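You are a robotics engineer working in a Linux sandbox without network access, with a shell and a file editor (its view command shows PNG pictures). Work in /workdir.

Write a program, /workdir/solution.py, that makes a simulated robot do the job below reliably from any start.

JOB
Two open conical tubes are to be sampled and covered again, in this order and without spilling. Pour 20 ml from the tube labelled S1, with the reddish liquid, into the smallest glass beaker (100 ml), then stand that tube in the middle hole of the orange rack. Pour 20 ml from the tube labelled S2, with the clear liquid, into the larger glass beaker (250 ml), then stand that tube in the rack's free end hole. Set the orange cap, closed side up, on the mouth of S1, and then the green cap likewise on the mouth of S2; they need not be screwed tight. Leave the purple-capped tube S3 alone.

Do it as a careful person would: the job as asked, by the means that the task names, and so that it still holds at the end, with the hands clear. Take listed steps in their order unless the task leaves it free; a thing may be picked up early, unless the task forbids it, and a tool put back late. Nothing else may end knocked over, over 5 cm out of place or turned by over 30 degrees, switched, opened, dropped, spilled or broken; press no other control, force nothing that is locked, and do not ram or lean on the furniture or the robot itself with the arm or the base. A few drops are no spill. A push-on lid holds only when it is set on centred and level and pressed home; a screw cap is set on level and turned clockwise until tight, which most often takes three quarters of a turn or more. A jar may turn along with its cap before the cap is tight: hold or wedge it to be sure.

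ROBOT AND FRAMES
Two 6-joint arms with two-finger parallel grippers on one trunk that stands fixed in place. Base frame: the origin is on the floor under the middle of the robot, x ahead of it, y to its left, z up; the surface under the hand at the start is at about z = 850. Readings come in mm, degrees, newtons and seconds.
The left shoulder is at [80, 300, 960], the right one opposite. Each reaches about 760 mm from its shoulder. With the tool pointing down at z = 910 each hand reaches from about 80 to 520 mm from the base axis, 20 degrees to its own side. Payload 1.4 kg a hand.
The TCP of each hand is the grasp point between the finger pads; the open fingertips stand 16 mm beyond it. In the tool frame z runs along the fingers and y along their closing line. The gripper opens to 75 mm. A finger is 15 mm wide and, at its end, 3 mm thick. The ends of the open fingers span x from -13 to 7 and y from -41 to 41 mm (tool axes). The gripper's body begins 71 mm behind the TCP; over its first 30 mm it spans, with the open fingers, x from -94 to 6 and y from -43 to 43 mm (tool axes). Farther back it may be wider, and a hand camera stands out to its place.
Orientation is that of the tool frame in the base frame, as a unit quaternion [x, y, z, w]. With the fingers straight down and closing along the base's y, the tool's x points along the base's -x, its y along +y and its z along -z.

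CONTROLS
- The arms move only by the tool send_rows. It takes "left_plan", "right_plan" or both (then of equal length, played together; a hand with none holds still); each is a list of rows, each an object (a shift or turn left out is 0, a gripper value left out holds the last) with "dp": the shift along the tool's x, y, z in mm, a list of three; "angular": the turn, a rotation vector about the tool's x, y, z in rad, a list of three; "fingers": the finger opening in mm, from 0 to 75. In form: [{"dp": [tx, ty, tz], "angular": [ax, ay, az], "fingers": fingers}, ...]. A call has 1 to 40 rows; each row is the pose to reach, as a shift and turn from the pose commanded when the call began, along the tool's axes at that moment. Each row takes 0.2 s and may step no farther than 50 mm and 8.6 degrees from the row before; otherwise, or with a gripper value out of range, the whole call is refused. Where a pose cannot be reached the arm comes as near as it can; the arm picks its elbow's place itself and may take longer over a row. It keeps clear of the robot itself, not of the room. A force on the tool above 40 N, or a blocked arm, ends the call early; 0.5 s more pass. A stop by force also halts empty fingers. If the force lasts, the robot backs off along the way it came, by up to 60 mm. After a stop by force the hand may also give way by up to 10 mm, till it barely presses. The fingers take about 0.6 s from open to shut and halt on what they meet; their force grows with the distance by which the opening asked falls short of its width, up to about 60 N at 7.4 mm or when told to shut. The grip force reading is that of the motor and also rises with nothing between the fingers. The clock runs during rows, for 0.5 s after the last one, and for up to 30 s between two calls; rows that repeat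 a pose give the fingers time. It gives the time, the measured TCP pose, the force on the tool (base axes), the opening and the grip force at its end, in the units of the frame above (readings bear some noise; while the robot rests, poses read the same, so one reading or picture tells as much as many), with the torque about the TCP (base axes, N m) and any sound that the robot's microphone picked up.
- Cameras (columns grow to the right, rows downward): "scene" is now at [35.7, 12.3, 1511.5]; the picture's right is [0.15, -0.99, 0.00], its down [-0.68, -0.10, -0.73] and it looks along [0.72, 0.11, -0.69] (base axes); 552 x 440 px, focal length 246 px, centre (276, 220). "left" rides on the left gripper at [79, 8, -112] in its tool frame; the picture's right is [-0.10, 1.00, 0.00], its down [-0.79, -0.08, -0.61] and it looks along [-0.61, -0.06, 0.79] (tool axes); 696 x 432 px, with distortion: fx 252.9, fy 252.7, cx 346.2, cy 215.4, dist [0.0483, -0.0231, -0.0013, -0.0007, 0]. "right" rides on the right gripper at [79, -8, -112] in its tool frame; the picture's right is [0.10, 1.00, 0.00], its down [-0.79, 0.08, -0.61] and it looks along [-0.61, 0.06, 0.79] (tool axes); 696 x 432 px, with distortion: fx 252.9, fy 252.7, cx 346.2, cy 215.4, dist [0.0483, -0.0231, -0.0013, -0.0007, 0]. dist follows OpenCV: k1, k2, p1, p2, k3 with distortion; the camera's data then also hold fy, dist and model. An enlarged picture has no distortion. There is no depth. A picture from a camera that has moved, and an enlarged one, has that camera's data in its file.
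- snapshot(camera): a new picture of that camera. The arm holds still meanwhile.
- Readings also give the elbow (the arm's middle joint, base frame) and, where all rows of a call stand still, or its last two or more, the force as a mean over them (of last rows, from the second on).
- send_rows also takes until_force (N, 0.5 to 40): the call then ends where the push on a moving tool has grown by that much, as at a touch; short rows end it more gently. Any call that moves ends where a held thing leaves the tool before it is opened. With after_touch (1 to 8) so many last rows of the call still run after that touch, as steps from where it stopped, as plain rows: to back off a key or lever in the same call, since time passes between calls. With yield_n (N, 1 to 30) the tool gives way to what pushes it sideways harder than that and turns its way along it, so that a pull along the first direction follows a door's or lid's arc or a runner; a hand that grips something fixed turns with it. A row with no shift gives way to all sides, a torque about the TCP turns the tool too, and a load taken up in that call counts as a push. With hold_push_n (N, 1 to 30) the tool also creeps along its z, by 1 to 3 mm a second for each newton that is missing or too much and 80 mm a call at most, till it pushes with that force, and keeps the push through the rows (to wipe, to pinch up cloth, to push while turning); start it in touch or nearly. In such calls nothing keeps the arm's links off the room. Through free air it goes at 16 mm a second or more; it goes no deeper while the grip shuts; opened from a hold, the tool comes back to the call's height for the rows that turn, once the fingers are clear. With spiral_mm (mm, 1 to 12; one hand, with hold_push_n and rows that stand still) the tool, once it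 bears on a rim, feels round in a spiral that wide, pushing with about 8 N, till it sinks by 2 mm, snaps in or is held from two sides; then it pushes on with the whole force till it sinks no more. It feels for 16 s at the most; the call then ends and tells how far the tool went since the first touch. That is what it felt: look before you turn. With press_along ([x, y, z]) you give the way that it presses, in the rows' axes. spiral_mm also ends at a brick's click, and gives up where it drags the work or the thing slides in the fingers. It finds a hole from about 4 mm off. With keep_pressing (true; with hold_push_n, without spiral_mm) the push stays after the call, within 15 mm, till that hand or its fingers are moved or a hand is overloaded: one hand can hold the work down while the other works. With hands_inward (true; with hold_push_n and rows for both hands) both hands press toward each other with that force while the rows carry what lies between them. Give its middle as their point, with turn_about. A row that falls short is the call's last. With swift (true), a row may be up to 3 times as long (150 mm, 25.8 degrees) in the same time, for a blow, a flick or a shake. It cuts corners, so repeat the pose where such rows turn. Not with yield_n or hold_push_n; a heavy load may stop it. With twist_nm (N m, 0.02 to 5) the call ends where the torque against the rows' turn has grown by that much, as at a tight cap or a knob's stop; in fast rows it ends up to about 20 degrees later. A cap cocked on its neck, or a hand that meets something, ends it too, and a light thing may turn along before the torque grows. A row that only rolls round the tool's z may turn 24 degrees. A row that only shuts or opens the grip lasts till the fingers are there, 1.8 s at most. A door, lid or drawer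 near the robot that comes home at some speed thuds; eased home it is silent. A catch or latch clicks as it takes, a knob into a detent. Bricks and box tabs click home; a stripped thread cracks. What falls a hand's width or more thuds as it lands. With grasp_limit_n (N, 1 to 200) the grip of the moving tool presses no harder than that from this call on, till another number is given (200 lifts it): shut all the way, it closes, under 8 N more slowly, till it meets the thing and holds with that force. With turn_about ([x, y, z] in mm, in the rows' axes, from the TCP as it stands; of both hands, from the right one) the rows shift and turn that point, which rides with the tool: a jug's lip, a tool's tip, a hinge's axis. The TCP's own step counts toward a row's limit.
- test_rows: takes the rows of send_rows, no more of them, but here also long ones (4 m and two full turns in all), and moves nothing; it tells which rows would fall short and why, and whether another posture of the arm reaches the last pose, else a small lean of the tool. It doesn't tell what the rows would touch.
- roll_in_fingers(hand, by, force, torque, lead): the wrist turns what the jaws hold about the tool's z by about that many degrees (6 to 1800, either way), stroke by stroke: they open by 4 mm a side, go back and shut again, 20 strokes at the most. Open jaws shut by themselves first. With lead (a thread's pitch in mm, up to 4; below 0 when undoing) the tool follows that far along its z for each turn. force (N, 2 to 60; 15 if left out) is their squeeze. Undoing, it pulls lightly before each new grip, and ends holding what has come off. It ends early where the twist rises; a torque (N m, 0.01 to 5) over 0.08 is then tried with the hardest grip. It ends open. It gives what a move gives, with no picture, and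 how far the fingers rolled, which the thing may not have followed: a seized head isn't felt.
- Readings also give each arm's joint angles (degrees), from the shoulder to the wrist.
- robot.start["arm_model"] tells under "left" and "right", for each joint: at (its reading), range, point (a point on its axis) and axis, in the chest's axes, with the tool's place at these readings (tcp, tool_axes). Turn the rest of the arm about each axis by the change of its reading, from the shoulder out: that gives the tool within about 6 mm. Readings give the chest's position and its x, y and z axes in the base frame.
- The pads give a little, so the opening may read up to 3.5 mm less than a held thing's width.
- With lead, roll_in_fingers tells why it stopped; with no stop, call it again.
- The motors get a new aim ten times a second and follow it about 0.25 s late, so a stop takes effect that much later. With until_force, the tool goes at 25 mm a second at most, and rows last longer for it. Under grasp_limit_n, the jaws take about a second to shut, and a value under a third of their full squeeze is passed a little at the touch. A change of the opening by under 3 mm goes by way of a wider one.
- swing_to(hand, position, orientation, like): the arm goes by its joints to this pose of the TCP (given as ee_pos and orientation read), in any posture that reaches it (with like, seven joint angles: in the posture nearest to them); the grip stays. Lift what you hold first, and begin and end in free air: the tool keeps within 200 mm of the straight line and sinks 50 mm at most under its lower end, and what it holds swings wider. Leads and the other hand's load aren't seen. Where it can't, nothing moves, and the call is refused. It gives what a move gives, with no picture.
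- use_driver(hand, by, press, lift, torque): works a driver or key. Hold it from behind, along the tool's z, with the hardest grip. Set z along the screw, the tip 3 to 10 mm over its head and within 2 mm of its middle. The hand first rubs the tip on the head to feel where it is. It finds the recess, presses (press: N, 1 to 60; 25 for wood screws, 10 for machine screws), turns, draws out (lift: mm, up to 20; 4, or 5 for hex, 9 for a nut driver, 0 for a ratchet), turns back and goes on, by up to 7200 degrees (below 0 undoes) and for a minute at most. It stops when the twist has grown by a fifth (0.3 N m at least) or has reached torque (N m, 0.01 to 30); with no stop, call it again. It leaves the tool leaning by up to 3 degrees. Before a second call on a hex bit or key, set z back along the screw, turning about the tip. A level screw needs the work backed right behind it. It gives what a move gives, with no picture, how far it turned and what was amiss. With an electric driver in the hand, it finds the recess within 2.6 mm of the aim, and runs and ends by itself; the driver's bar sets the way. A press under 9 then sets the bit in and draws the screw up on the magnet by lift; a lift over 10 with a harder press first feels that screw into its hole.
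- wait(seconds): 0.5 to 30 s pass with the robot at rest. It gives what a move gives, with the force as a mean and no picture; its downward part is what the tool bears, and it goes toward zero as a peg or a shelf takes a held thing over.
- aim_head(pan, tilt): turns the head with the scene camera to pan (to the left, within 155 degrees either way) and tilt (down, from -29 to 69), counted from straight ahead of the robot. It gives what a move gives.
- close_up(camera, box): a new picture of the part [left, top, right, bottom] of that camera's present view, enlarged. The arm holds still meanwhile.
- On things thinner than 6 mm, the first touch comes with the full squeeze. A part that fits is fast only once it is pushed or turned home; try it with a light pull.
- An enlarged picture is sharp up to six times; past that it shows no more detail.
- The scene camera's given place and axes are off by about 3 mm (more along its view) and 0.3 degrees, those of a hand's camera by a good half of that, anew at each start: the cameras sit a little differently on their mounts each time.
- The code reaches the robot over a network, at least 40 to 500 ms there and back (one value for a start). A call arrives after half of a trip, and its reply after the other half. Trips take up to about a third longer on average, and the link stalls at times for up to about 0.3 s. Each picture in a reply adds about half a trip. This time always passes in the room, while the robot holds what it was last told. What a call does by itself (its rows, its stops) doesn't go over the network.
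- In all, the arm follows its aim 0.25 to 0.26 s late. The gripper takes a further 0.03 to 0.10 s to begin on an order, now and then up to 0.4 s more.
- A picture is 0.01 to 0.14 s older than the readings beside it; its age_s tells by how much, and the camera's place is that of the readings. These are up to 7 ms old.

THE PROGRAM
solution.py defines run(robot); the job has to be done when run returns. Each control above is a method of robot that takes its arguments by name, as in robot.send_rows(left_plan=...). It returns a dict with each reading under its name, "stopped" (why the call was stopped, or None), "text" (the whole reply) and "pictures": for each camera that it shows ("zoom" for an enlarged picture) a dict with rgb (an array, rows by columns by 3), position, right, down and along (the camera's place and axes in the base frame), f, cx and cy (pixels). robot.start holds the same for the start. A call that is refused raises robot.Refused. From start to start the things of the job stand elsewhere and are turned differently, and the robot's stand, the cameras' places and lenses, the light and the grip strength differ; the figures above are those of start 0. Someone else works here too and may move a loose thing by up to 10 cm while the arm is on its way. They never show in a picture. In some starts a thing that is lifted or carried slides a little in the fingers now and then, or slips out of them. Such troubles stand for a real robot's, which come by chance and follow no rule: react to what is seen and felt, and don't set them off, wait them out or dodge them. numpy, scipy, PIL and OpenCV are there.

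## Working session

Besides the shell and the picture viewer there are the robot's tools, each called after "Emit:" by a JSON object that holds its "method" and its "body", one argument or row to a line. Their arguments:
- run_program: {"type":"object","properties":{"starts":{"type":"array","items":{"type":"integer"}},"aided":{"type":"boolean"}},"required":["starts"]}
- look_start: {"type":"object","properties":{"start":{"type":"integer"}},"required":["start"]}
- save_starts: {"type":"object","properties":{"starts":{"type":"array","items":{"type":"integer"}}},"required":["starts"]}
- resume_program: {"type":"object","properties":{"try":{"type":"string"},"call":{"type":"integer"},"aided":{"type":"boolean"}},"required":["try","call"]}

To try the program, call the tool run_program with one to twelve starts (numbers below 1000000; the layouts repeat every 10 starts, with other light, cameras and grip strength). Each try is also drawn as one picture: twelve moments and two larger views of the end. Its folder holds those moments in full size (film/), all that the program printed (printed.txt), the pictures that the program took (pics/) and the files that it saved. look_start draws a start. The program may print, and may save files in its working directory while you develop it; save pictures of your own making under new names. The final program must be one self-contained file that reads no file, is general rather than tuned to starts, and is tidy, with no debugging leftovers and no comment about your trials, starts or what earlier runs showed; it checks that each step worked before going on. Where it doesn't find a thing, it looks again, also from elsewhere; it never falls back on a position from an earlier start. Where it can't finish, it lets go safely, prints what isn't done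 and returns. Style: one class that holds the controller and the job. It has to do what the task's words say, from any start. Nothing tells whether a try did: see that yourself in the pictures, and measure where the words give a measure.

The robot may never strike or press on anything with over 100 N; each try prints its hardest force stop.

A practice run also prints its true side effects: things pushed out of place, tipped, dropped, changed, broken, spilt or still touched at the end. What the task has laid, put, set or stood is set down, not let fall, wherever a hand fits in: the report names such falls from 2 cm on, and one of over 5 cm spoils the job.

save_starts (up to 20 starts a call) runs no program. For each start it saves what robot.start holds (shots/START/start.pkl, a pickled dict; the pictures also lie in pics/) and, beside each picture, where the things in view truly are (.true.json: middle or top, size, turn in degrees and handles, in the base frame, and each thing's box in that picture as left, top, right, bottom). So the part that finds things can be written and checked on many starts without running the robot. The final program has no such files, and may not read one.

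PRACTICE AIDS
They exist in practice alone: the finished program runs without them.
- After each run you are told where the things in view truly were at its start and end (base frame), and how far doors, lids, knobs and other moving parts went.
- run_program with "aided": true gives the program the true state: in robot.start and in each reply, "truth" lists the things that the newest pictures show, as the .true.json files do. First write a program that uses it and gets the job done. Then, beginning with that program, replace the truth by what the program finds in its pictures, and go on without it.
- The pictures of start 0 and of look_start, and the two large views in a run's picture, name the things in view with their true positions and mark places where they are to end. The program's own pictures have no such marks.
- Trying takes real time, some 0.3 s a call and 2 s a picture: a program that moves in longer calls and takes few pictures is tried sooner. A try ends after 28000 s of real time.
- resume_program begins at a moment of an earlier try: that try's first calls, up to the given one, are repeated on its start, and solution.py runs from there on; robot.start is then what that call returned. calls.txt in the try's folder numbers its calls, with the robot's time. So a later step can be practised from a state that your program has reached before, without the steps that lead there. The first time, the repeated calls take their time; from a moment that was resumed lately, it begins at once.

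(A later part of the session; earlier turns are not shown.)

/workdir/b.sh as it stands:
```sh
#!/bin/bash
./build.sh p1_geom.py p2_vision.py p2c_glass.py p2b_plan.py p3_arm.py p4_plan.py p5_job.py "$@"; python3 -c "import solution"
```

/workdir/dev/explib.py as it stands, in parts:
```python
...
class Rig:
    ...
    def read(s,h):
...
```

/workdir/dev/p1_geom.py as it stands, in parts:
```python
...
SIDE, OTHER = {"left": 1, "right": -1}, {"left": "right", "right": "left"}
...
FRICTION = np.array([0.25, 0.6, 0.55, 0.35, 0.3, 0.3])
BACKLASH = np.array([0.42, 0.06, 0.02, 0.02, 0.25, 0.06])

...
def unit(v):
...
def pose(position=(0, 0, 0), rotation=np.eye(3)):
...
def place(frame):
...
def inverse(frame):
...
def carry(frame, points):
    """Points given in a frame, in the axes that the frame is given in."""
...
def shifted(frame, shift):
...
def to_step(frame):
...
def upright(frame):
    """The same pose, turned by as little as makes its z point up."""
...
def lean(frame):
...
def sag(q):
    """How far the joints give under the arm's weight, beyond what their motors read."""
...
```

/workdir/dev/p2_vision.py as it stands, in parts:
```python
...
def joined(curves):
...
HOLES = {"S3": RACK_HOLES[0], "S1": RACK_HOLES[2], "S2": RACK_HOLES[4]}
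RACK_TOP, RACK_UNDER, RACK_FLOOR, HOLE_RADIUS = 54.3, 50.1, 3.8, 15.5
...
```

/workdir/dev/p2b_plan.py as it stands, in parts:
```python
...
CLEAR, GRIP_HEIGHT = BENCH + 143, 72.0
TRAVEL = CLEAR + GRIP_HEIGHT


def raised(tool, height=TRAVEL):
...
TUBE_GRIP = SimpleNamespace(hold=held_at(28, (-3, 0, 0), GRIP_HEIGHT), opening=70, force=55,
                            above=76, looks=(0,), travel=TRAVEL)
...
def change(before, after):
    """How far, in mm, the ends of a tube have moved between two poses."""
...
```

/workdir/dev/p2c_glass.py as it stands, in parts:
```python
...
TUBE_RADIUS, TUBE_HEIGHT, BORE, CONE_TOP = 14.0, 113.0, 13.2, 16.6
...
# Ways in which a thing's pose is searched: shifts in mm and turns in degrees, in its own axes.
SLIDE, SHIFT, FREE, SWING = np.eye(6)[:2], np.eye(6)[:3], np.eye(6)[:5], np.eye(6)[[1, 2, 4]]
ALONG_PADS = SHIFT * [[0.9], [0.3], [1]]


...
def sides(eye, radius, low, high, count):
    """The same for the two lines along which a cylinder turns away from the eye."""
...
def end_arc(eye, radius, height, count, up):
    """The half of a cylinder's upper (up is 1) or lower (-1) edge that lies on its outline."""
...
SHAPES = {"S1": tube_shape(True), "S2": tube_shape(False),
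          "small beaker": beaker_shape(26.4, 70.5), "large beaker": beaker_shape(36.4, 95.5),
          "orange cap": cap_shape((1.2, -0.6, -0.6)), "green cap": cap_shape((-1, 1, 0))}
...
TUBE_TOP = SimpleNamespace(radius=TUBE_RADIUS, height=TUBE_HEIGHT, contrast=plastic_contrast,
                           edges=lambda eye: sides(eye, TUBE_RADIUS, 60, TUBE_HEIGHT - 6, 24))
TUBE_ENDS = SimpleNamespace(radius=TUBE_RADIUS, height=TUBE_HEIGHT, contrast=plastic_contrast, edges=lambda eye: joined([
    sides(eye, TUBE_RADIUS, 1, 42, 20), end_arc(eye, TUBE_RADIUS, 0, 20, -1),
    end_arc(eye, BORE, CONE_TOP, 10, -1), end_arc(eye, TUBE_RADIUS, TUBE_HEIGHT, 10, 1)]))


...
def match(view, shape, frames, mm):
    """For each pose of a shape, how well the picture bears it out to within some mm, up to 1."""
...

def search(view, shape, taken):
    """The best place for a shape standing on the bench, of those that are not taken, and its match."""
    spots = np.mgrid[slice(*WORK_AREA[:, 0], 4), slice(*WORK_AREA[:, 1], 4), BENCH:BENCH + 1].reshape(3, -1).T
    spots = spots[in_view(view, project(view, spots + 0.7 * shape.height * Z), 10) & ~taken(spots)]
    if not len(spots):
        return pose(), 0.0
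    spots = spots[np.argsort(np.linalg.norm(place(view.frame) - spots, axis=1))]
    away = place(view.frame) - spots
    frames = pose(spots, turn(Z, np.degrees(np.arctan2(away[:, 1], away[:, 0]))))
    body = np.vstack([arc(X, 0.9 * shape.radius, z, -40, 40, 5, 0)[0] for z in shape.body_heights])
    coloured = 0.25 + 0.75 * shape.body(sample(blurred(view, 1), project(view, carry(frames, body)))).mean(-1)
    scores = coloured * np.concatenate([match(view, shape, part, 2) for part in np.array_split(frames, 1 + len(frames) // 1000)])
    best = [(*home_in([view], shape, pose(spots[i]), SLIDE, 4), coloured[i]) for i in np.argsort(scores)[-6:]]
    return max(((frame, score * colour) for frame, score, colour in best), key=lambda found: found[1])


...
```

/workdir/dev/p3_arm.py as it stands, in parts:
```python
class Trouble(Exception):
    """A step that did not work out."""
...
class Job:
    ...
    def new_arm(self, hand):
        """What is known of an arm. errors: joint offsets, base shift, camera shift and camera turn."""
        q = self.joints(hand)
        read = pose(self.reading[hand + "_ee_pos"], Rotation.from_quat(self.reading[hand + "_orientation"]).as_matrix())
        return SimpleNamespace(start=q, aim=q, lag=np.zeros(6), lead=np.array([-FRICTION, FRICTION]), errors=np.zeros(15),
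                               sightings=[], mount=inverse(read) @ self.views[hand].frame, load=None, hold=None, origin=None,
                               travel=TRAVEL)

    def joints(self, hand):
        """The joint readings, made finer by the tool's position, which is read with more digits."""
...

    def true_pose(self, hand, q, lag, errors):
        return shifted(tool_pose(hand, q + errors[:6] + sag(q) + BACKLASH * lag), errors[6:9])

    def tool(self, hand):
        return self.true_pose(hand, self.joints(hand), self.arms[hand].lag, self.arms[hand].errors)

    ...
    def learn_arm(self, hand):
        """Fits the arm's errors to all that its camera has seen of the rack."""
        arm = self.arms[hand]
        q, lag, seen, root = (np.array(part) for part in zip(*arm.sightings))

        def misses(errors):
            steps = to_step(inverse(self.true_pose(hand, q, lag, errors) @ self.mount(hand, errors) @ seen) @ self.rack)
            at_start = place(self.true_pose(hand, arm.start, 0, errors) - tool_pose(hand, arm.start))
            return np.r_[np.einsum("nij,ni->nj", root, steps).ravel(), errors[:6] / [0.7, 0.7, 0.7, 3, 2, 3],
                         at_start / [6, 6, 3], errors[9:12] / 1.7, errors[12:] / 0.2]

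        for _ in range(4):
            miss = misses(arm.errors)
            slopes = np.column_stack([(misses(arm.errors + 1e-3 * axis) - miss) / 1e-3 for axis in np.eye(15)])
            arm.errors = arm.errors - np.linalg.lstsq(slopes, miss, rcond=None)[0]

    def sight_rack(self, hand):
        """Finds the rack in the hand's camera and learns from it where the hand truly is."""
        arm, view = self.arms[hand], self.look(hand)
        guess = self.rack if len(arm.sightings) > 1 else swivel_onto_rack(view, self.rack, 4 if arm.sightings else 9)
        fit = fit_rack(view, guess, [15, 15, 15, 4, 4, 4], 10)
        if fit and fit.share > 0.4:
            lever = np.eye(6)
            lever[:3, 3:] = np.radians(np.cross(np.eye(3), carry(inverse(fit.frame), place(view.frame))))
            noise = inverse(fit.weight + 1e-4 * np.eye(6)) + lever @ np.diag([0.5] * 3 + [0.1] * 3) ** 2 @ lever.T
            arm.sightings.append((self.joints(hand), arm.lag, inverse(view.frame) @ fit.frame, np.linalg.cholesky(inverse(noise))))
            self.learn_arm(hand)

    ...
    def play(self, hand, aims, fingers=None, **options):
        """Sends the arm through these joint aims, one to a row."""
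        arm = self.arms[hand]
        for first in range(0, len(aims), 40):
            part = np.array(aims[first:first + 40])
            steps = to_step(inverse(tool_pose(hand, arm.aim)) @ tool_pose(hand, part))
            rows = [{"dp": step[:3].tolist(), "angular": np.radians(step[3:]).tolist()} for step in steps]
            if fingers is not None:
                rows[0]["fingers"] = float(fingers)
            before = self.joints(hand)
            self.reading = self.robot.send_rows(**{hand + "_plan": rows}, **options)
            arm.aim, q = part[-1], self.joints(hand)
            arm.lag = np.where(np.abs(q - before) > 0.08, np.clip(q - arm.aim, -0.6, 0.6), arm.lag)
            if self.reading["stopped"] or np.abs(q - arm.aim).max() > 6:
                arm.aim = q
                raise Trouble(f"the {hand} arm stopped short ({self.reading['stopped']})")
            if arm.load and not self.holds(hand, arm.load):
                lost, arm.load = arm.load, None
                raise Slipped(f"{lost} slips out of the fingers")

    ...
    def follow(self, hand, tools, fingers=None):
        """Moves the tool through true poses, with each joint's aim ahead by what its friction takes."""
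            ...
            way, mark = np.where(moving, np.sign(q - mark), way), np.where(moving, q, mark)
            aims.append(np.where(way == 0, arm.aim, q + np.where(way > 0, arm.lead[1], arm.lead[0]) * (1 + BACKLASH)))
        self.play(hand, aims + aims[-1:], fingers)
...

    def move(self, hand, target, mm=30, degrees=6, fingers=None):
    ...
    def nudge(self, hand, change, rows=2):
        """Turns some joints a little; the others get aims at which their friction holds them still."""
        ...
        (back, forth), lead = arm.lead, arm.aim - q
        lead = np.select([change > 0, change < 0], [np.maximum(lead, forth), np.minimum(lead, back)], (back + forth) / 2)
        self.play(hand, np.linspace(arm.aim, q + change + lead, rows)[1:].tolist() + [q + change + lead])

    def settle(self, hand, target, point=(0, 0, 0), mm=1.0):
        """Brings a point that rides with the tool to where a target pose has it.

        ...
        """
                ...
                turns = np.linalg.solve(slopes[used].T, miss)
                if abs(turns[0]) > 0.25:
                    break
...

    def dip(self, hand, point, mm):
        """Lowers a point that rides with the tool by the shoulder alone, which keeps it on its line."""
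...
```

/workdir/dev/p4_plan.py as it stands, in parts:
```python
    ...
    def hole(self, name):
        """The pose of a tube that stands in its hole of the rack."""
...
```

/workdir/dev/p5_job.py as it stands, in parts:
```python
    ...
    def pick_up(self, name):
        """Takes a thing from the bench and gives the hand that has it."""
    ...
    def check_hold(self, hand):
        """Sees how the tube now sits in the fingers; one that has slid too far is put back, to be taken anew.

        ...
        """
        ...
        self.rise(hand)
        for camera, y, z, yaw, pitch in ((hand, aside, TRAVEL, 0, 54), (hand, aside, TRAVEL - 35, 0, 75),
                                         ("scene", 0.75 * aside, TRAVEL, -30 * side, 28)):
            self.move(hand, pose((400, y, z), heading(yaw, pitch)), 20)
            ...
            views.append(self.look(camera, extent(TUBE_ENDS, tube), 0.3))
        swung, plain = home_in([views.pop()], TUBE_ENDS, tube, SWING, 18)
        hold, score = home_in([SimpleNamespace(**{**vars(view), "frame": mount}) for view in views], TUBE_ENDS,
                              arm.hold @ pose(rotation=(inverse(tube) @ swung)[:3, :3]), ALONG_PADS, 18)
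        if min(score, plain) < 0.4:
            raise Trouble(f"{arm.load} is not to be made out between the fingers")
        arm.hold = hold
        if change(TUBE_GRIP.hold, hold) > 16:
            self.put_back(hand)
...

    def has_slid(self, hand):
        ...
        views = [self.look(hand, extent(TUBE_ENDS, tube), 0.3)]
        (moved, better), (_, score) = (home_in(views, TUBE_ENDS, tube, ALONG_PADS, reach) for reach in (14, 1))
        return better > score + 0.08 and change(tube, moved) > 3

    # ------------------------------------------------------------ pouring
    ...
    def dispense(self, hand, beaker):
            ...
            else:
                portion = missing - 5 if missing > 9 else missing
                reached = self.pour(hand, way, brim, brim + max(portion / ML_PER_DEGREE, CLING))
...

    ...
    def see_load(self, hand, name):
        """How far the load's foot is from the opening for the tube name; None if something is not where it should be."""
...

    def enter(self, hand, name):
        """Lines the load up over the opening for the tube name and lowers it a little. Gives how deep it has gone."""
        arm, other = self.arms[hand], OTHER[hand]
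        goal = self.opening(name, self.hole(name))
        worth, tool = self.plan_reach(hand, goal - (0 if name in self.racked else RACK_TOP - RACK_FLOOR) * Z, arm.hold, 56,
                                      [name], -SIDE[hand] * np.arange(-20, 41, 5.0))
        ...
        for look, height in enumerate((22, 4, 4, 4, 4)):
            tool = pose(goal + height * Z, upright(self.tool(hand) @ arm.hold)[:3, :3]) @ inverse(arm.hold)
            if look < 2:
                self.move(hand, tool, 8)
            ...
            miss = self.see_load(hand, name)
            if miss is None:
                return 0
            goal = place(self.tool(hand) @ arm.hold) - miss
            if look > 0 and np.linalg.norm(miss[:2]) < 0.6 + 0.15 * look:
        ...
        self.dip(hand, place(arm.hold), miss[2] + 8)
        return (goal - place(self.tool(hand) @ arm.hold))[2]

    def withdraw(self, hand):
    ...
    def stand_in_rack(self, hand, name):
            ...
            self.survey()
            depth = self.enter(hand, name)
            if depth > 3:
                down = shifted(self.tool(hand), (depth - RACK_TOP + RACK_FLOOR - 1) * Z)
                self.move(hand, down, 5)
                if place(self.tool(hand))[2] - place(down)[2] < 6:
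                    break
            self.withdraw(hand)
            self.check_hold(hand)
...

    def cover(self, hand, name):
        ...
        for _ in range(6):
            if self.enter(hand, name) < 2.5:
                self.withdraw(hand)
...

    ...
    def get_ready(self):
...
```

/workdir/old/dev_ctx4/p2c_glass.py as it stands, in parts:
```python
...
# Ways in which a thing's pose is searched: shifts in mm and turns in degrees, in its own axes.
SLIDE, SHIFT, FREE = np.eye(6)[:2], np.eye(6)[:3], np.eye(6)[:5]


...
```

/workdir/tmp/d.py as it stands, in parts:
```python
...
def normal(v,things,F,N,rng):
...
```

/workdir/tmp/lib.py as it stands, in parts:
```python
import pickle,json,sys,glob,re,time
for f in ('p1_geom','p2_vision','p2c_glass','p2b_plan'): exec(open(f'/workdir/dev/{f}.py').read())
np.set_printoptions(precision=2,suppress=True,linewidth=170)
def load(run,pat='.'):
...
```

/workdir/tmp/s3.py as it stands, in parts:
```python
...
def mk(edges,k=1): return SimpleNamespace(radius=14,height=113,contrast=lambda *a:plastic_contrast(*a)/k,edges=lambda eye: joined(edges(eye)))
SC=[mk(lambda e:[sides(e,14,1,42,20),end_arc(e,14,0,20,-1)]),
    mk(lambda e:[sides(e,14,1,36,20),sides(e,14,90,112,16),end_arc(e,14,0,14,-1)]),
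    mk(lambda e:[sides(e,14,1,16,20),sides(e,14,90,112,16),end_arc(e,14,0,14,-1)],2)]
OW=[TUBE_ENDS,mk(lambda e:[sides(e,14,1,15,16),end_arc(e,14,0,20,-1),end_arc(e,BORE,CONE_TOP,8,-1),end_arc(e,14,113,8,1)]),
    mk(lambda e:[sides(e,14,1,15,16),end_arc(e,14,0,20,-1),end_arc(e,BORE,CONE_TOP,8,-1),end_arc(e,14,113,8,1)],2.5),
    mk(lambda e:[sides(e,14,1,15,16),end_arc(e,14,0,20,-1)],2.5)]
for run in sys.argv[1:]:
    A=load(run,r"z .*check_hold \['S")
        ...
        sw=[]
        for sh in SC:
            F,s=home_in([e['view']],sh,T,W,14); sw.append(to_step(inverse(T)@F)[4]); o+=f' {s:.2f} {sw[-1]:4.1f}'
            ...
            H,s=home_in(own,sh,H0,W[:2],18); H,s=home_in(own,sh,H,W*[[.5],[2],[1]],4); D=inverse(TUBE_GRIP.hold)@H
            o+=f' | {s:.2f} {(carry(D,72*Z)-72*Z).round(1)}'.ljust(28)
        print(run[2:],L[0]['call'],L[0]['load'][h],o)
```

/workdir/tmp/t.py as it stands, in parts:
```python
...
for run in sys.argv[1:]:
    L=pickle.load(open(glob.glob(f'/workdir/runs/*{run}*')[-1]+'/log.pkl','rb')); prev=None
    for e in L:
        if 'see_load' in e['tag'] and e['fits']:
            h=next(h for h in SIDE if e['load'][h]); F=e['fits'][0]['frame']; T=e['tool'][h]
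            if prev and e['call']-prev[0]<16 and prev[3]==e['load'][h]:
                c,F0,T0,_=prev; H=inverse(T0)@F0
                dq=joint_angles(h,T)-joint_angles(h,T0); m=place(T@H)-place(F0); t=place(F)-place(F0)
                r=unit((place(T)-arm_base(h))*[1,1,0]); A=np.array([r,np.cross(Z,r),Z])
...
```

```bash
cd /workdir; python3 - <<'E'
s=open('tmp/s3.py').read()
s=s.replace("for sh in SC:","for sh in SC[:1]:").replace("(carry(D,72*Z)-72*Z).round(1)","place(D).round(1)")
s=s.replace(""",
    mk(lambda e:[sides(e,14,1,15,16),end_arc(e,14,0,20,-1),end_arc(e,BORE,CONE_TOP,8,-1),end_arc(e,14,113,8,1)],2.5),
    mk(lambda e:[sides(e,14,1,15,16),end_arc(e,14,0,20,-1)],2.5)]""",""",
    mk(lambda e:[sides(e,14,1,15,16),sides(e,14,19,42,10),sides(e,13.2,19,42,10),end_arc(e,14,0,20,-1),end_arc(e,BORE,CONE_TOP,8,-1),end_arc(e,14,113,8,1)])]""")
s+='''    L=pickle.load(open(glob.glob(f'/workdir/runs/*{run}*')[-1]+'/log.pkl','rb'))
    for e in L:
        if 'see_load' in e['tag'] and e['fits'] and e['fits'][0]['name'][0]=='S': pass
        if 'see_load' in e['tag'] and not e['zoom'] and e['cam']=='left':
            h=next(h for h in SIDE if e['load'][h])
            if e['load'][h] in HOLES: print('   see',e['call'],to_step(inverse(TUBE_GRIP.hold)@e['hold'][h]).round(1))
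'''
open('tmp/s3.py','w').write(s)
E
python3 tmp/s3.py 018_start30 018_start35
```

```text
8_start30 58 S1  0.87 -1.2 | 0.78 [1.2 0.7 1.7]        | 0.80 [ 7.6  1.4 16.9]     | 0.81 [1.1 0.8 1.8]       
8_start30 79 S1  0.87 -1.2 | 0.78 [0.9 0.4 1.9]        | 0.81 [ 7.7  1.3 16.9]     | 0.82 [1.  0.4 2. ]       
8_start30 94 S1  0.87 -0.9 | 0.80 [0.7 0.3 1.9]        | 0.78 [0.6 0.3 1.9]        | 0.82 [0.8 0.3 1.9]       
8_start30 167 S2  0.84 -0.7 | 0.73 [ 0.   0.  -0.1]     | 0.73 [-0.1  0.2 -0. ]     | 0.78 [-0.1  0.  -0.1]    
8_start30 188 S2  0.84 -1.1 | 0.75 [ 0.5 -0.2 -0.3]     | 0.74 [ 0.5 -0.3 -0.2]     | 0.80 [ 0.4 -0.3 -0.1]    
8_start30 203 S2  0.84 -0.6 | 0.74 [-0.1 -0.4 -0.1]     | 0.73 [-0.3 -0.4  0.1]     | 0.80 [-0.2 -0.4 -0. ]    
   see 106 [ 1.4  0.4  1.9  0.1 -1.5 -0. ]
   see 112 [ 0.8  0.7  1.7  0.8 -1.1  0. ]
   see 126 [ 0.5  0.6  1.9  0.8 -1.1  0. ]
   see 131 [-0.2  0.8  2.1  0.9  0.   0. ]
   see 215 [ 0.7 -0.5 -0.2 -0.1 -1.5  0. ]
   see 225 [-0.3 -0.3 -0.2 -0.  -1.1  0. ]
8_start35 61 S1  0.82 -1.1 | 0.81 [ 0.5  0.6 -1.3]     | 0.80 [ 0.3  0.7 -1.2]     | 0.85 [ 0.4  0.7 -1.2]    
8_start35 82 S1  0.82 -2.9 | 0.80 [2.  0.7 2.3]        | 0.78 [2.  0.7 2.3]        | 0.84 [2.1 0.7 2.2]       
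8_start35 97 S1  0.78 -2.2 | 0.76 [3.1 0.8 5.4]        | 0.76 [-0.3  0.6  6.6]     | 0.82 [-0.3  0.6  6.6]    
8_start35 161 S1  0.73 -3.8 | 0.70 [2.8 0.8 9.8]        | 0.68 [2.6 0.8 9.9]        | 0.77 [2.6 0.8 9.9]       
8_start35 249 S2  0.91 -1.2 | 0.75 [ 0.3 -0.2  1.4]     | 0.75 [ 0.2 -0.2  1.4]     | 0.80 [-0.  -0.2  1.5]    
8_start35 270 S2  0.89 -0.1 | 0.73 [-2.5 -0.1  4.3]     | 0.72 [-2.7 -0.1  4.5]     | 0.78 [-2.8 -0.1  4.6]    
8_start35 285 S2  0.87  0.7 | 0.72 [-3.7 -0.1  8.1]     | 0.71 [-6.6  0.   9.3]     | 0.79 [-4.  -0.1  8.3]    
   see 109 [ 3.4  1.2  5.   1.2 -1.3 -0. ]
   see 119 [-0.3  0.3  6.3 -0.2 -1.6 -0. ]
   see 129 [-1.6  1.   8.1  0.9 -1.9  0. ]
   see 141 [-1.   1.6  7.1  1.  -2.1  0. ]
   see 151 [-1.7  0.8  7.4  0.5 -1.9  0. ]
   see 198 [ 0.1  0.   0.8 -1.3 -0.3 -0. ]
   see 205 [ 1.1 -0.3  3.9 -1.  -1.4  0. ]
   see 213 [ 1.3 -0.3  3.4 -0.9 -1.7  0. ]
   see 297 [ 3.4 -0.8  5.5 -0.3  0.8 -0. ]
   see 305 [-5.8 -0.1  7.9  0.2  5.5  0. ]
   see 316 [-6.6 -0.1  9.3 -0.1  1.3  0. ]
   see 321 [-7.  -0.3  9.4 -0.3  1.5  0. ]
```

```bash
cd /workdir; python3 - <<'E'
def sub(f,a,b,n=1):
    s=open(f'dev/{f}.py').read(); assert s.count(a)==n,(f,a,s.count(a)); open(f'dev/{f}.py','w').write(s.replace(a,b))
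sub('p1_geom','BACKLASH = np.array([0.42, 0.06, 0.02, 0.02, 0.25, 0.06])','BACKLASH = np.array([0.13, 0.035, 0.01, 0.01, 0.09, 0.02])')
sub('p3_arm','lag=np.zeros(6)','slack=np.zeros(6)')
sub('p3_arm','def true_pose(self, hand, q, lag, errors):','def true_pose(self, hand, q, slack, errors):')
sub('p3_arm','sag(q) + BACKLASH * lag)','sag(q) + slack)')
sub('p3_arm','self.arms[hand].lag,','self.arms[hand].slack,')
sub('p3_arm','q, lag, seen, root','q, slack, seen, root')
sub('p3_arm','self.true_pose(hand, q, lag, errors)','self.true_pose(hand, q, slack, errors)')
sub('p3_arm','arm.lag, inverse','arm.slack, inverse')
sub('p3_arm','''            arm.aim, q = part[-1], self.joints(hand)
            arm.lag = np.where(np.abs(q - before) > 0.08, np.clip(q - arm.aim, -0.6, 0.6), arm.lag)
''','''            reversed_ = np.abs(np.diff([arm.aim, *part], axis=0)).sum(0) > np.abs(part[-1] - arm.aim) + 0.6
            arm.aim, q = part[-1], self.joints(hand)
            arm.slack = np.clip(np.where(reversed_, q - arm.aim, arm.slack + before - q), -BACKLASH, BACKLASH)
''')
sub('p3_arm','q + np.where(way > 0, arm.lead[1], arm.lead[0]) * (1 + BACKLASH)))','q + np.where(way > 0, arm.lead[1], arm.lead[0]) + way * BACKLASH))')
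sub('p3_arm','''        lead = np.select([change > 0, change < 0], [np.maximum(lead, forth), np.minimum(lead, back)], (back + forth) / 2)
''','''        lead = np.select([change > 0, change < 0], [np.maximum(lead, forth) + arm.slack + BACKLASH,
                                                    np.minimum(lead, back) + arm.slack - BACKLASH], (back + forth) / 2)
''')
sub('p3_arm','if abs(turns[0]) > 0.25:','if abs(turns[0]) > 0.33:')
# hold shapes
sub('p2c_glass','''TUBE_ENDS = SimpleNamespace(radius=TUBE_RADIUS, height=TUBE_HEIGHT, contrast=plastic_contrast, edges=lambda eye: joined([
    sides(eye, TUBE_RADIUS, 1, 42, 20), end_arc(eye, TUBE_RADIUS, 0, 20, -1),
    end_arc(eye, BORE, CONE_TOP, 10, -1), end_arc(eye, TUBE_RADIUS, TUBE_HEIGHT, 10, 1)]))
''','''TUBE_ENDS = SimpleNamespace(radius=TUBE_RADIUS, height=TUBE_HEIGHT, contrast=plastic_contrast, edges=lambda eye: joined([
    sides(eye, TUBE_RADIUS, 1, 15, 16), sides(eye, TUBE_RADIUS, 19, 42, 10), sides(eye, BORE, 19, 42, 10),
    end_arc(eye, TUBE_RADIUS, 0, 20, -1), end_arc(eye, BORE, CONE_TOP, 8, -1), end_arc(eye, TUBE_RADIUS, TUBE_HEIGHT, 8, 1)]))
''')
sub('p2c_glass','''SLIDE, SHIFT, FREE, SWING = np.eye(6)[:2], np.eye(6)[:3], np.eye(6)[:5], np.eye(6)[[1, 2, 4]]
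ALONG_PADS = SHIFT * [[0.9], [0.3], [1]]
''','''SLIDE, SHIFT, FREE = np.eye(6)[:2], np.eye(6)[:3], np.eye(6)[:5]
''')
sub('p2c_glass','''def search(view''','''def sight_ways(view, tube):
    """Ways of shifting a tube as a camera sees its foot: along the tube, along the line of sight, and across both."""
    sight = unit(carry(inverse(tube), place(view.frame)) - 10 * Z)
    across = unit(np.cross(sight, Z))
    return np.array([np.cross(sight, across), sight, across]) @ SHIFT


def fit_foot(views, tube):
    """The pose of a tube, turned as given, that pictures from one camera show between the fingers, and its match."""
    ways = sight_ways(views[0], tube)
    tube, _ = home_in(views, TUBE_ENDS, tube, ways[:2] * [[1], [0.7]], 18)
    return home_in(views, TUBE_ENDS, tube, ways * [[0.5], [1.4], [0.5]], 4)


def fit_swing(view, tube):
    """How a picture from aside shows a tube to have swung about its y, the fingers' closing line, and its match."""
    ways = np.vstack([sight_ways(view, tube)[[0, 2]], 0.7 * FREE[4]])
    found, score = home_in([view], TUBE_ENDS, tube, ways, 16)
    return pose(rotation=(inverse(tube) @ found)[:3, :3]), score


def search(view''')
sub('p5_job','''        for camera, y, z, yaw, pitch in ((hand, aside, TRAVEL, 0, 54), (hand, aside, TRAVEL - 35, 0, 75),
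                                         ("scene", 0.75 * aside, TRAVEL, -30 * side, 28)):''','''        for camera, y, z, yaw, pitch in ((hand, aside, TRAVEL, 0, 54), (hand, aside, TRAVEL - 35, 0, 75),
                                         ("scene", 0.75 * aside, TRAVEL, -20 * side, 56)):''')
sub('p5_job','''        swung, plain = home_in([views.pop()], TUBE_ENDS, tube, SWING, 18)
        hold, score = home_in([SimpleNamespace(**{**vars(view), "frame": mount}) for view in views], TUBE_ENDS,
                              arm.hold @ pose(rotation=(inverse(tube) @ swung)[:3, :3]), ALONG_PADS, 18)
''','''        swing, plain = fit_swing(views.pop(), tube)
        hold, score = fit_foot([SimpleNamespace(**{**vars(view), "frame": mount}) for view in views], arm.hold @ swing)
''')
sub('p5_job','change(TUBE_GRIP.hold, hold) > 16','change(TUBE_GRIP.hold, hold) > 14')
sub('p5_job','''        (moved, better), (_, score) = (home_in(views, TUBE_ENDS, tube, ALONG_PADS, reach) for reach in (14, 1))
        return better > score + 0.08 and change(tube, moved) > 3
''','''        found, score = fit_foot(views, tube)
        return score > 0.6 and abs(to_step(inverse(tube) @ found) @ sight_ways(views[0], tube)[0]) > 2
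''')
sub('p5_job','portion = missing - 5 if missing > 9 else missing','portion = missing - 6 if missing > 10 else missing')
# enter gives the opening's place
sub('p5_job','''        """Lines the load up over the opening for the tube name and lowers it a little. Gives how deep it has gone."""''','''        """Lines the load up over the opening for the tube name and lowers it a little.

        Gives the opening's place, or None if the load has not gone in.
        """''')
sub('p5_job','''            if miss is None:
                return 0
''','''            if miss is None:
                return None
''')
sub('p5_job','''        return (goal - place(self.tool(hand) @ arm.hold))[2]
''','''        return goal if (goal - place(self.tool(hand) @ arm.hold))[2] > 2.5 else None
''')
sub('p5_job','''            tool = pose(goal + height * Z, upright(self.tool(hand) @ arm.hold)[:3, :3]) @ inverse(arm.hold)
''','''            tool = self.tool_for(hand, goal + height * Z)
''')
sub('p5_job','''    def enter(self''','''    def tool_for(self, hand, point):
        """The tool's pose, facing as it does now, that has its load upright on a point."""
        hold = self.arms[hand].hold
        return pose(point, upright(self.tool(hand) @ hold)[:3, :3]) @ inverse(hold)

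    def enter(self''')
sub('p5_job','''            depth = self.enter(hand, name)
            if depth > 3:
                down = shifted(self.tool(hand), (depth - RACK_TOP + RACK_FLOOR - 1) * Z)
                self.move(hand, down, 5)
                if place(self.tool(hand))[2] - place(down)[2] < 6:
                    break
''','''            hole = self.enter(hand, name)
            if hole is not None:
                down = self.tool_for(hand, hole - (RACK_TOP - RACK_FLOOR + 1) * Z)
                down = shifted(down, max(0, hole[2] + 1.5 - carry(down, FINGERTIP)[2]) * Z)
                self.move(hand, down, 5)
                if place(self.tool(hand))[2] - place(down)[2] < 5:
                    break
''')
sub('p5_job','if self.enter(hand, name) < 2.5:','if self.enter(hand, name) is None:')
sub('p2b_plan','TRAVEL = CLEAR + GRIP_HEIGHT\n','TRAVEL = CLEAR + GRIP_HEIGHT\nFINGERTIP = np.array([7.0, 0, 16])\n')
E
cat > dev/dbg.py <<'E'


# ======================= development only =======================
import pickle, sys, traceback
np.set_printoptions(precision=1,suppress=True,linewidth=170)
LOG=[]; MOVES=[]; J=[None]; VERB=[True]
def say(*a):
    if VERB[0]: print(f"{J[0].reading['time']:.0f}",*a)
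class Spy:
    def __init__(s,r): s.r=r; s.start=r.start; s.truth=r.start.get('truth'); s.Refused=r.Refused; s.n=0
    def __getattr__(s,k):
        f=getattr(s.r,k)
        def g(**kw):
            s.n+=1; o=f(**kw); s.truth=o.get('truth',s.truth)
            if o.get('stopped') or 'ound' in o.get('text',''): print('   !!',s.n,k,o.get('stopped'),[l for l in o['text'].split('\n') if 'ound' in l])
            if k=='wait' and s.truth:
                j=J[0]; j.reading=o
                for h in SIDE:
                    if j.arms[h].load in HOLES: F=j.tool(h)@j.arms[h].hold; j.look(h); say('tipped',f'{lean(F):.1f}',*off(SHAPES['S1'],F))
            return o
        return g
def stack(): return '/'.join(f.name for f in traceback.extract_stack() if hasattr(Job,f.name) and f.name not in('run','look'))
_look=Job.look
def look(j,camera,around=None,margin=.2,tag=None):
    v=_look(j,camera,around,margin); v.call=j.robot.n
    LOG.append(dict(tag=tag or stack(),cam=camera,zoom=around is not None,view=v,model=v.frame,call=j.robot.n,time=j.reading['time'],truth=j.robot.truth,
        tool={h:j.tool(h) for h in SIDE},hold={h:j.arms[h].hold for h in SIDE},load={h:j.arms[h].load for h in SIDE},rack=j.rack,loose=dict(j.loose),fits=[]))
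    for e in LOG[:-8]: 
        if e['view'] is not None and not any(e['view'] is w for w in [*j.views.values(),*sum(j.seen.values(),[])]): e['view'].rgb=None; e['view'].blurs={}
    return v
Job.look=look
_play=Job.play
def play(j,h,aims,*a,**k):
    try: _play(j,h,aims,*a,**k)
    finally: MOVES.append(dict(call=j.robot.n,hand=h,aims=np.array(aims),q=j.joints(h),slack=j.arms[h].slack,tool=j.tool(h),errors=j.arms[h].errors,force=j.reading[h+'_wrist_force'],width=j.reading[h+'_grip_width'],tag=stack()))
Job.play=play
def near(p,name=None):
    c=[t for t in (J[0].robot.truth or []) if 'centre' in t and t['name'] in ((name,) if name else ('sample tube','beaker','tube cap'))]
    return min(c,key=lambda t:np.linalg.norm(np.array(t['centre'])-p)) if c else None
def off(shape,frame):
    p=carry(frame,[0,0,shape.height/2]); t=near(p,'sample tube' if shape.height>100 else 'beaker' if shape.height>50 else 'tube cap')
    return (p-t['centre'],t['tilt']) if t else ('','')
def sname(shape): return next((k for k,v in SHAPES.items() if v is shape),'top' if shape is TUBE_TOP else 'ends' if shape is TUBE_ENDS else 'purple')
def entry(v): return next(e for e in LOG[::-1] if e['call']==v.call)
def keep(views,shape,F,sc,guess=None):
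    for v in views: e=entry(v); e['fits'].append(dict(name=sname(shape),calls=[v.call],guess=guess,frame=e['view'].frame@inverse(v.frame)@F,score=sc))
def err(shape,F): return ['err',*off(shape,F)] if J[0].robot.truth else []
_home=home_in; _held=fit_held; _foot=fit_foot; _swing=fit_swing; LAST=[None]; NOTE=[]
def home_in(views,shape,frame,ways,reach):
    views=list(views); F,sc=_home(views,shape,frame,ways,reach); who=sys._getframe(1).f_code.co_name; LAST[0]=F
    if who not in('<genexpr>','<lambda>','<listcomp>','fit_held','search','fit_foot','fit_swing'):
        keep(views,shape,F,sc,frame); d=to_step(inverse(frame)@F)[:max(2,len(ways))]
        if who=='see_load': NOTE.append(f'top {sc:.2f} {d}')
        elif entry(views[0])['cam']!='scene' or sc<.6: say(views[0].call,who,entry(views[0])['cam'][0],sname(shape),f'{sc:.2f}','d',d,*err(shape,F))
    return F,sc
def fit_held(views,shape,frame):
    views=list(views); F,sc=_held(views,shape,frame); keep(views,shape,F,sc,frame); NOTE[:]=[f'{views[0].call} {sname(shape)[:6]} {sc:.2f} d {to_step(inverse(frame)@F)[:5]} lean {lean(F):.1f}']; return F,sc
def fit_swing(view,tube):
    S,sc=_swing(view,tube); keep([view],TUBE_ENDS,LAST[0],sc); NOTE[:]=[f'swing {sc:.2f}']; return S,sc
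def fit_foot(views,tube):
    F,sc=_foot(views,tube); keep(views,TUBE_ENDS,F,sc)
    if len(views)>1: say(views[0].call,'HOLD',f'{sc:.2f}',to_step(inverse(TUBE_GRIP.hold)@F)[[0,1,2,4]],*NOTE)
    else: NOTE[:]=[f'{sc:.2f} {sight_ways(views[0],tube)@to_step(inverse(tube)@F)}']
    return F,sc
_level=liquid_level
def liquid_level(views,red,low,high):
    r=_level(views,red,low,high); say('LEVEL',[v.call for v in views],f'{r[0]:.1f} {r[1]:.2f}',*[f'{_level([v],red,low,high)[0]:.1f}' for v in views])
    for v in views: v.level=r[0]
    return r
_fit=fit_rack
def fit_rack(view,guess,spread,reach):
    f=_fit(view,guess,spread,reach); who=sys._getframe(1).f_code.co_name
    entry(view)['rackfit']=f and f.frame
    if f is None or (who=='rack_views' and f.share<.45) or (who=='find_rack' and len(LOG)>3 and np.abs(to_step(inverse(guess)@f.frame)).max()>1): say(view.call,who,f and (f.count,round(f.share,2)),f and to_step(inverse(guess)@f.frame))
    return f
def wrap(name,show):
    f=getattr(Job,name)
    def g(j,*a,**k):
        r=f(j,*a,**k); show(j,r,*a,**k); return r
    setattr(Job,name,g)
def save(j):
    import copy
    S=copy.deepcopy({k:v for k,v in vars(j).items() if k not in('robot','reading')})
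    for v in [*S['views'].values(),*sum(S['seen'].values(),[])]: v.blurs={}
    pickle.dump(S,open(f'job_{j.robot.n}.pkl','wb'))
def restore(robot,path):
    j=Job.__new__(Job); vars(j).update(pickle.load(open(path,'rb'))); j.robot=Spy(robot); j.reading=robot.start; J[0]=j; return j
wrap('calibrate',lambda j,r,h:say('calib',h,len(j.arms[h].sightings),j.arms[h].errors))
wrap('take',lambda j,r,h,n,g,T:(say(j.robot.n,'take',h,n,r,j.reading[h+'_grip_width'],j.reading[h+'_grasp_force']),save(j)))
wrap('pour',lambda j,r,h,w,b,e:say(f'POUR {e:.1f} reached {r:.1f}'))
wrap('has_slid',lambda j,r,h:say(j.robot.n,'slid?',r,*NOTE))
wrap('see_load',lambda j,r,h,n:say(' ',*NOTE,'miss',r))
wrap('enter',lambda j,r,h,n:say('ENTER',r is not None and f'{(r-place(j.tool(h)@j.arms[h].hold))[2]:.1f}',j.reading[h+'_wrist_force']))
wrap('inspect',lambda j,r,n,s,F:say('INSPECT',n,r is not None and f'{place(r)-place(F)} {lean(r):.1f}'))
_init=Trouble.__init__
def tinit(s,*a): _init(s,*a); say('TROUBLE',*a)
Trouble.__init__=tinit
wrap('plan_pour',lambda j,r,*a:say('pour plan',f'{r[0]:.0f}',r[1][0],f'{r[1][1]:.0f}',r[1][2]))
def dump():
    for e in LOG: e['view'].rgb=None; e['view'].blurs={}
    pickle.dump(LOG,open('log.pkl','wb')); pickle.dump(MOVES,open('moves.pkl','wb'))
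def run(robot):
    j=J[0]=Job(Spy(robot))
    try: j.run()
    finally: say('calls',j.robot.n); dump()
E
cat > dev/e11.py <<'E'
def run(robot):
    j=J[0]=Job(Spy(robot)); rng=np.random.default_rng(1)
    try:
        j.get_ready(); h=j.pick_up('S1'); j.check_hold(h); j.stand_in_rack(h,'S1')
        h=j.pick_up('orange cap'); a=j.arms[h]
        for n in range(12):
            if n==0: j.enter(h,'S1')
            else:
                goal=place(j.tool(h)@a.hold)-m
                j.move(h,shifted(j.tool(h),10*Z),4); j.move(h,j.tool_for(h,goal+22*Z+np.r_[rng.normal(0,1.5,2),0]),8)
                for look in range(4):
                    T=j.tool_for(h,goal+4*Z)
                    if look==0: j.move(h,T,8)
                    j.settle(h,T,place(a.hold),.55); m=j.see_load(h,'S1'); goal=place(j.tool(h)@a.hold)-m
                    if np.linalg.norm(m[:2])<.75+.15*look: break
                j.dip(h,place(a.hold),m[2]+8); say('DIP',place(j.tool(h)@a.hold)-goal,j.reading[h+'_wrist_force'])
            m=j.see_load(h,'S1')
        goal=place(j.tool(h)@a.hold)-m; j.move(h,shifted(j.tool(h),10*Z),4); j.move(h,j.tool_for(h,goal+10*Z),8); j.see_load(h,'S1'); VERB[0]=False
        for k,seq in ((0,(.1,.1,-.1,-.1,-.2,.1,.2,-.15)),(4,(.3,.2,-.2,-.2,-.4,.2,.4,-.3)),(5,(1,-1,-1,1))):
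            for d in seq: j.nudge(h,d*np.eye(6)[k]); j.see_load(h,'S1')
    finally: dump()
E
./b.sh dbg.py e11.py
```

```text
(no output)
```

Emit:
{"method": "run_program", "body": {
  "starts": [41],
  "aided": true
}}

```text
start 41: the program crashed; ended at 79 s after 45 calls; force stops 0; side effects: none; picture: runs/019_start41/film.png
truly, at the start (base frame, mm): sample tube middle [504.0, -146.0, 906.0], turned -13.0 degrees; beaker middle [588.0, -86.0, 886.0], turned -41.0 degrees; tube rack hole 3 top [430.0, 0.0, 854.0], turned -90.0 degrees; sample tube middle [623.0, 158.0, 906.0], turned 54.0 degrees; beaker middle [555.0, 37.0, 898.0], turned 23.0 degrees; tube rack hole 1 top [430.0, 84.0, 854.0], turned -90.0 degrees; tube cap middle [460.0, 180.0, 856.0], turned -90.0 degrees; tube cap middle [480.0, 250.0, 856.0], turned -90.0 degrees; sample tube middle [430.0, -84.0, 910.0], turned -90.0 degrees; tube cap middle [430.0, -84.0, 964.0], turned -90.0 degrees; tube rack middle [430.0, 0.0, 877.0], turned -90.0 degrees; tip drawer middle [575.0, 500.0, 716.0], slid to 0.0 (shut 0.0, open 380.0); sponge middle [750.0, -240.0, 866.0]; lab cleaner bottle trigger middle [743.0, -345.0, 1030.0], turned to -0.0 degrees (shut 0.0, open 20.0); lab cleaner bottle middle [770.0, -360.0, 962.0], turned -30.0 degrees; pipette stand middle [740.0, 500.0, 959.0], turned -90.0 degrees
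truly, at the end (base frame, mm): sample tube middle [504.0, -146.0, 906.0], turned -13.0 degrees; beaker middle [588.0, -86.0, 886.0], turned -41.0 degrees; tube rack hole 3 top [430.0, 0.0, 854.0], turned -90.0 degrees; sample tube middle [623.0, 158.0, 906.0], turned 54.0 degrees; beaker middle [555.0, 37.0, 898.0], turned 23.0 degrees; tube rack hole 1 top [430.0, 84.0, 854.0], turned -90.0 degrees; tube cap middle [460.0, 180.0, 856.0], turned -90.0 degrees; tube cap middle [480.0, 250.0, 856.0], turned -90.0 degrees; tube cap middle [430.0, -84.0, 964.0], turned -90.0 degrees; sample tube middle [430.0, -84.0, 910.0], turned -90.0 degrees; lab cleaner bottle trigger middle [743.0, -345.0, 1030.0], turned to -0.0 degrees (shut 0.0, open 20.0); tube rack middle [430.0, 0.0, 877.0], turned -90.0 degrees; pipette plunger middle [740.0, 500.0, 1096.0], slid to -0.0 (shut 0.0, open 14.0); hand pipette middle [740.0, 500.0, 985.0], turned -90.0 degrees; lab cleaner bottle middle [770.0, -360.0, 962.0], turned -30.0 degrees
truly, parts that move: tip drawer slides from 0 (shut) to 380 (open) mm: 0 at the start, 0 to 0 on the way, 0 at the end; lab cleaner bottle trigger turns from 0 (shut) to 20 (open) degrees: -0 at the start, -0 to -0 on the way, -0 at the end; dial turns from 0 (shut) to 355 (open) degrees: 0 at the start, 0 to 0 on the way, 0 at the end; pipette plunger slides from 0 (shut) to 14 (open) mm: -0 at the start, -0 to -0 on the way, -0 at the end
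40 calib left 6 [  0.6  -0.5   0.1  -4.8   1.2  -0.3 -18.6   0.8   0.4  -1.    0.2  -1.3  -0.2  -0.2  -0.1]
68 calib right 6 [-0.6 -0.4  0.1 -0.9  1.5 -2.6 -7.  10.2  0.6  2.   0.7 -1.4 -0.3  0.2  0.1]
68 TROUBLE a pose is out of the right arm's reach
Traceback (most recent call last):
  File "solution.py", line 1436, in run
    j.get_ready(); h=j.pick_up('S1'); j.check_hold(h); j.stand_in_rack(h,'S1')
                     ~~~~~~~~~^^^^^^
  File "solution.py", line 974, in pick_up
    tool = self.close_in(hand, name, grip, tool, sure)
  File "solution.py", line 986, in close_in
    self.move(hand, raised(peek), fingers=grip.opening)
    ~~~~~~~~~^^^^^^^^^^^^^^^^^^^^^^^^^^^^^^^^^^^^^^^^^^
  File "solution.py", line 767, in move
    self.follow(hand, between(self.tool(hand), target, mm, degrees), fingers)
    ~~~~~~~~~~~^^^^^^^^^^^^^^^^^^^^^^^^^^^^^^^^^^^^^^^^^^^^^^^^^^^^^^^^^^^^^^
  File "solution.py", line 753, in follow
    raise Trouble(f"a pose is out of the {hand} arm's reach")
<run_path>.Trouble: a pose is out of the right arm's reach
```

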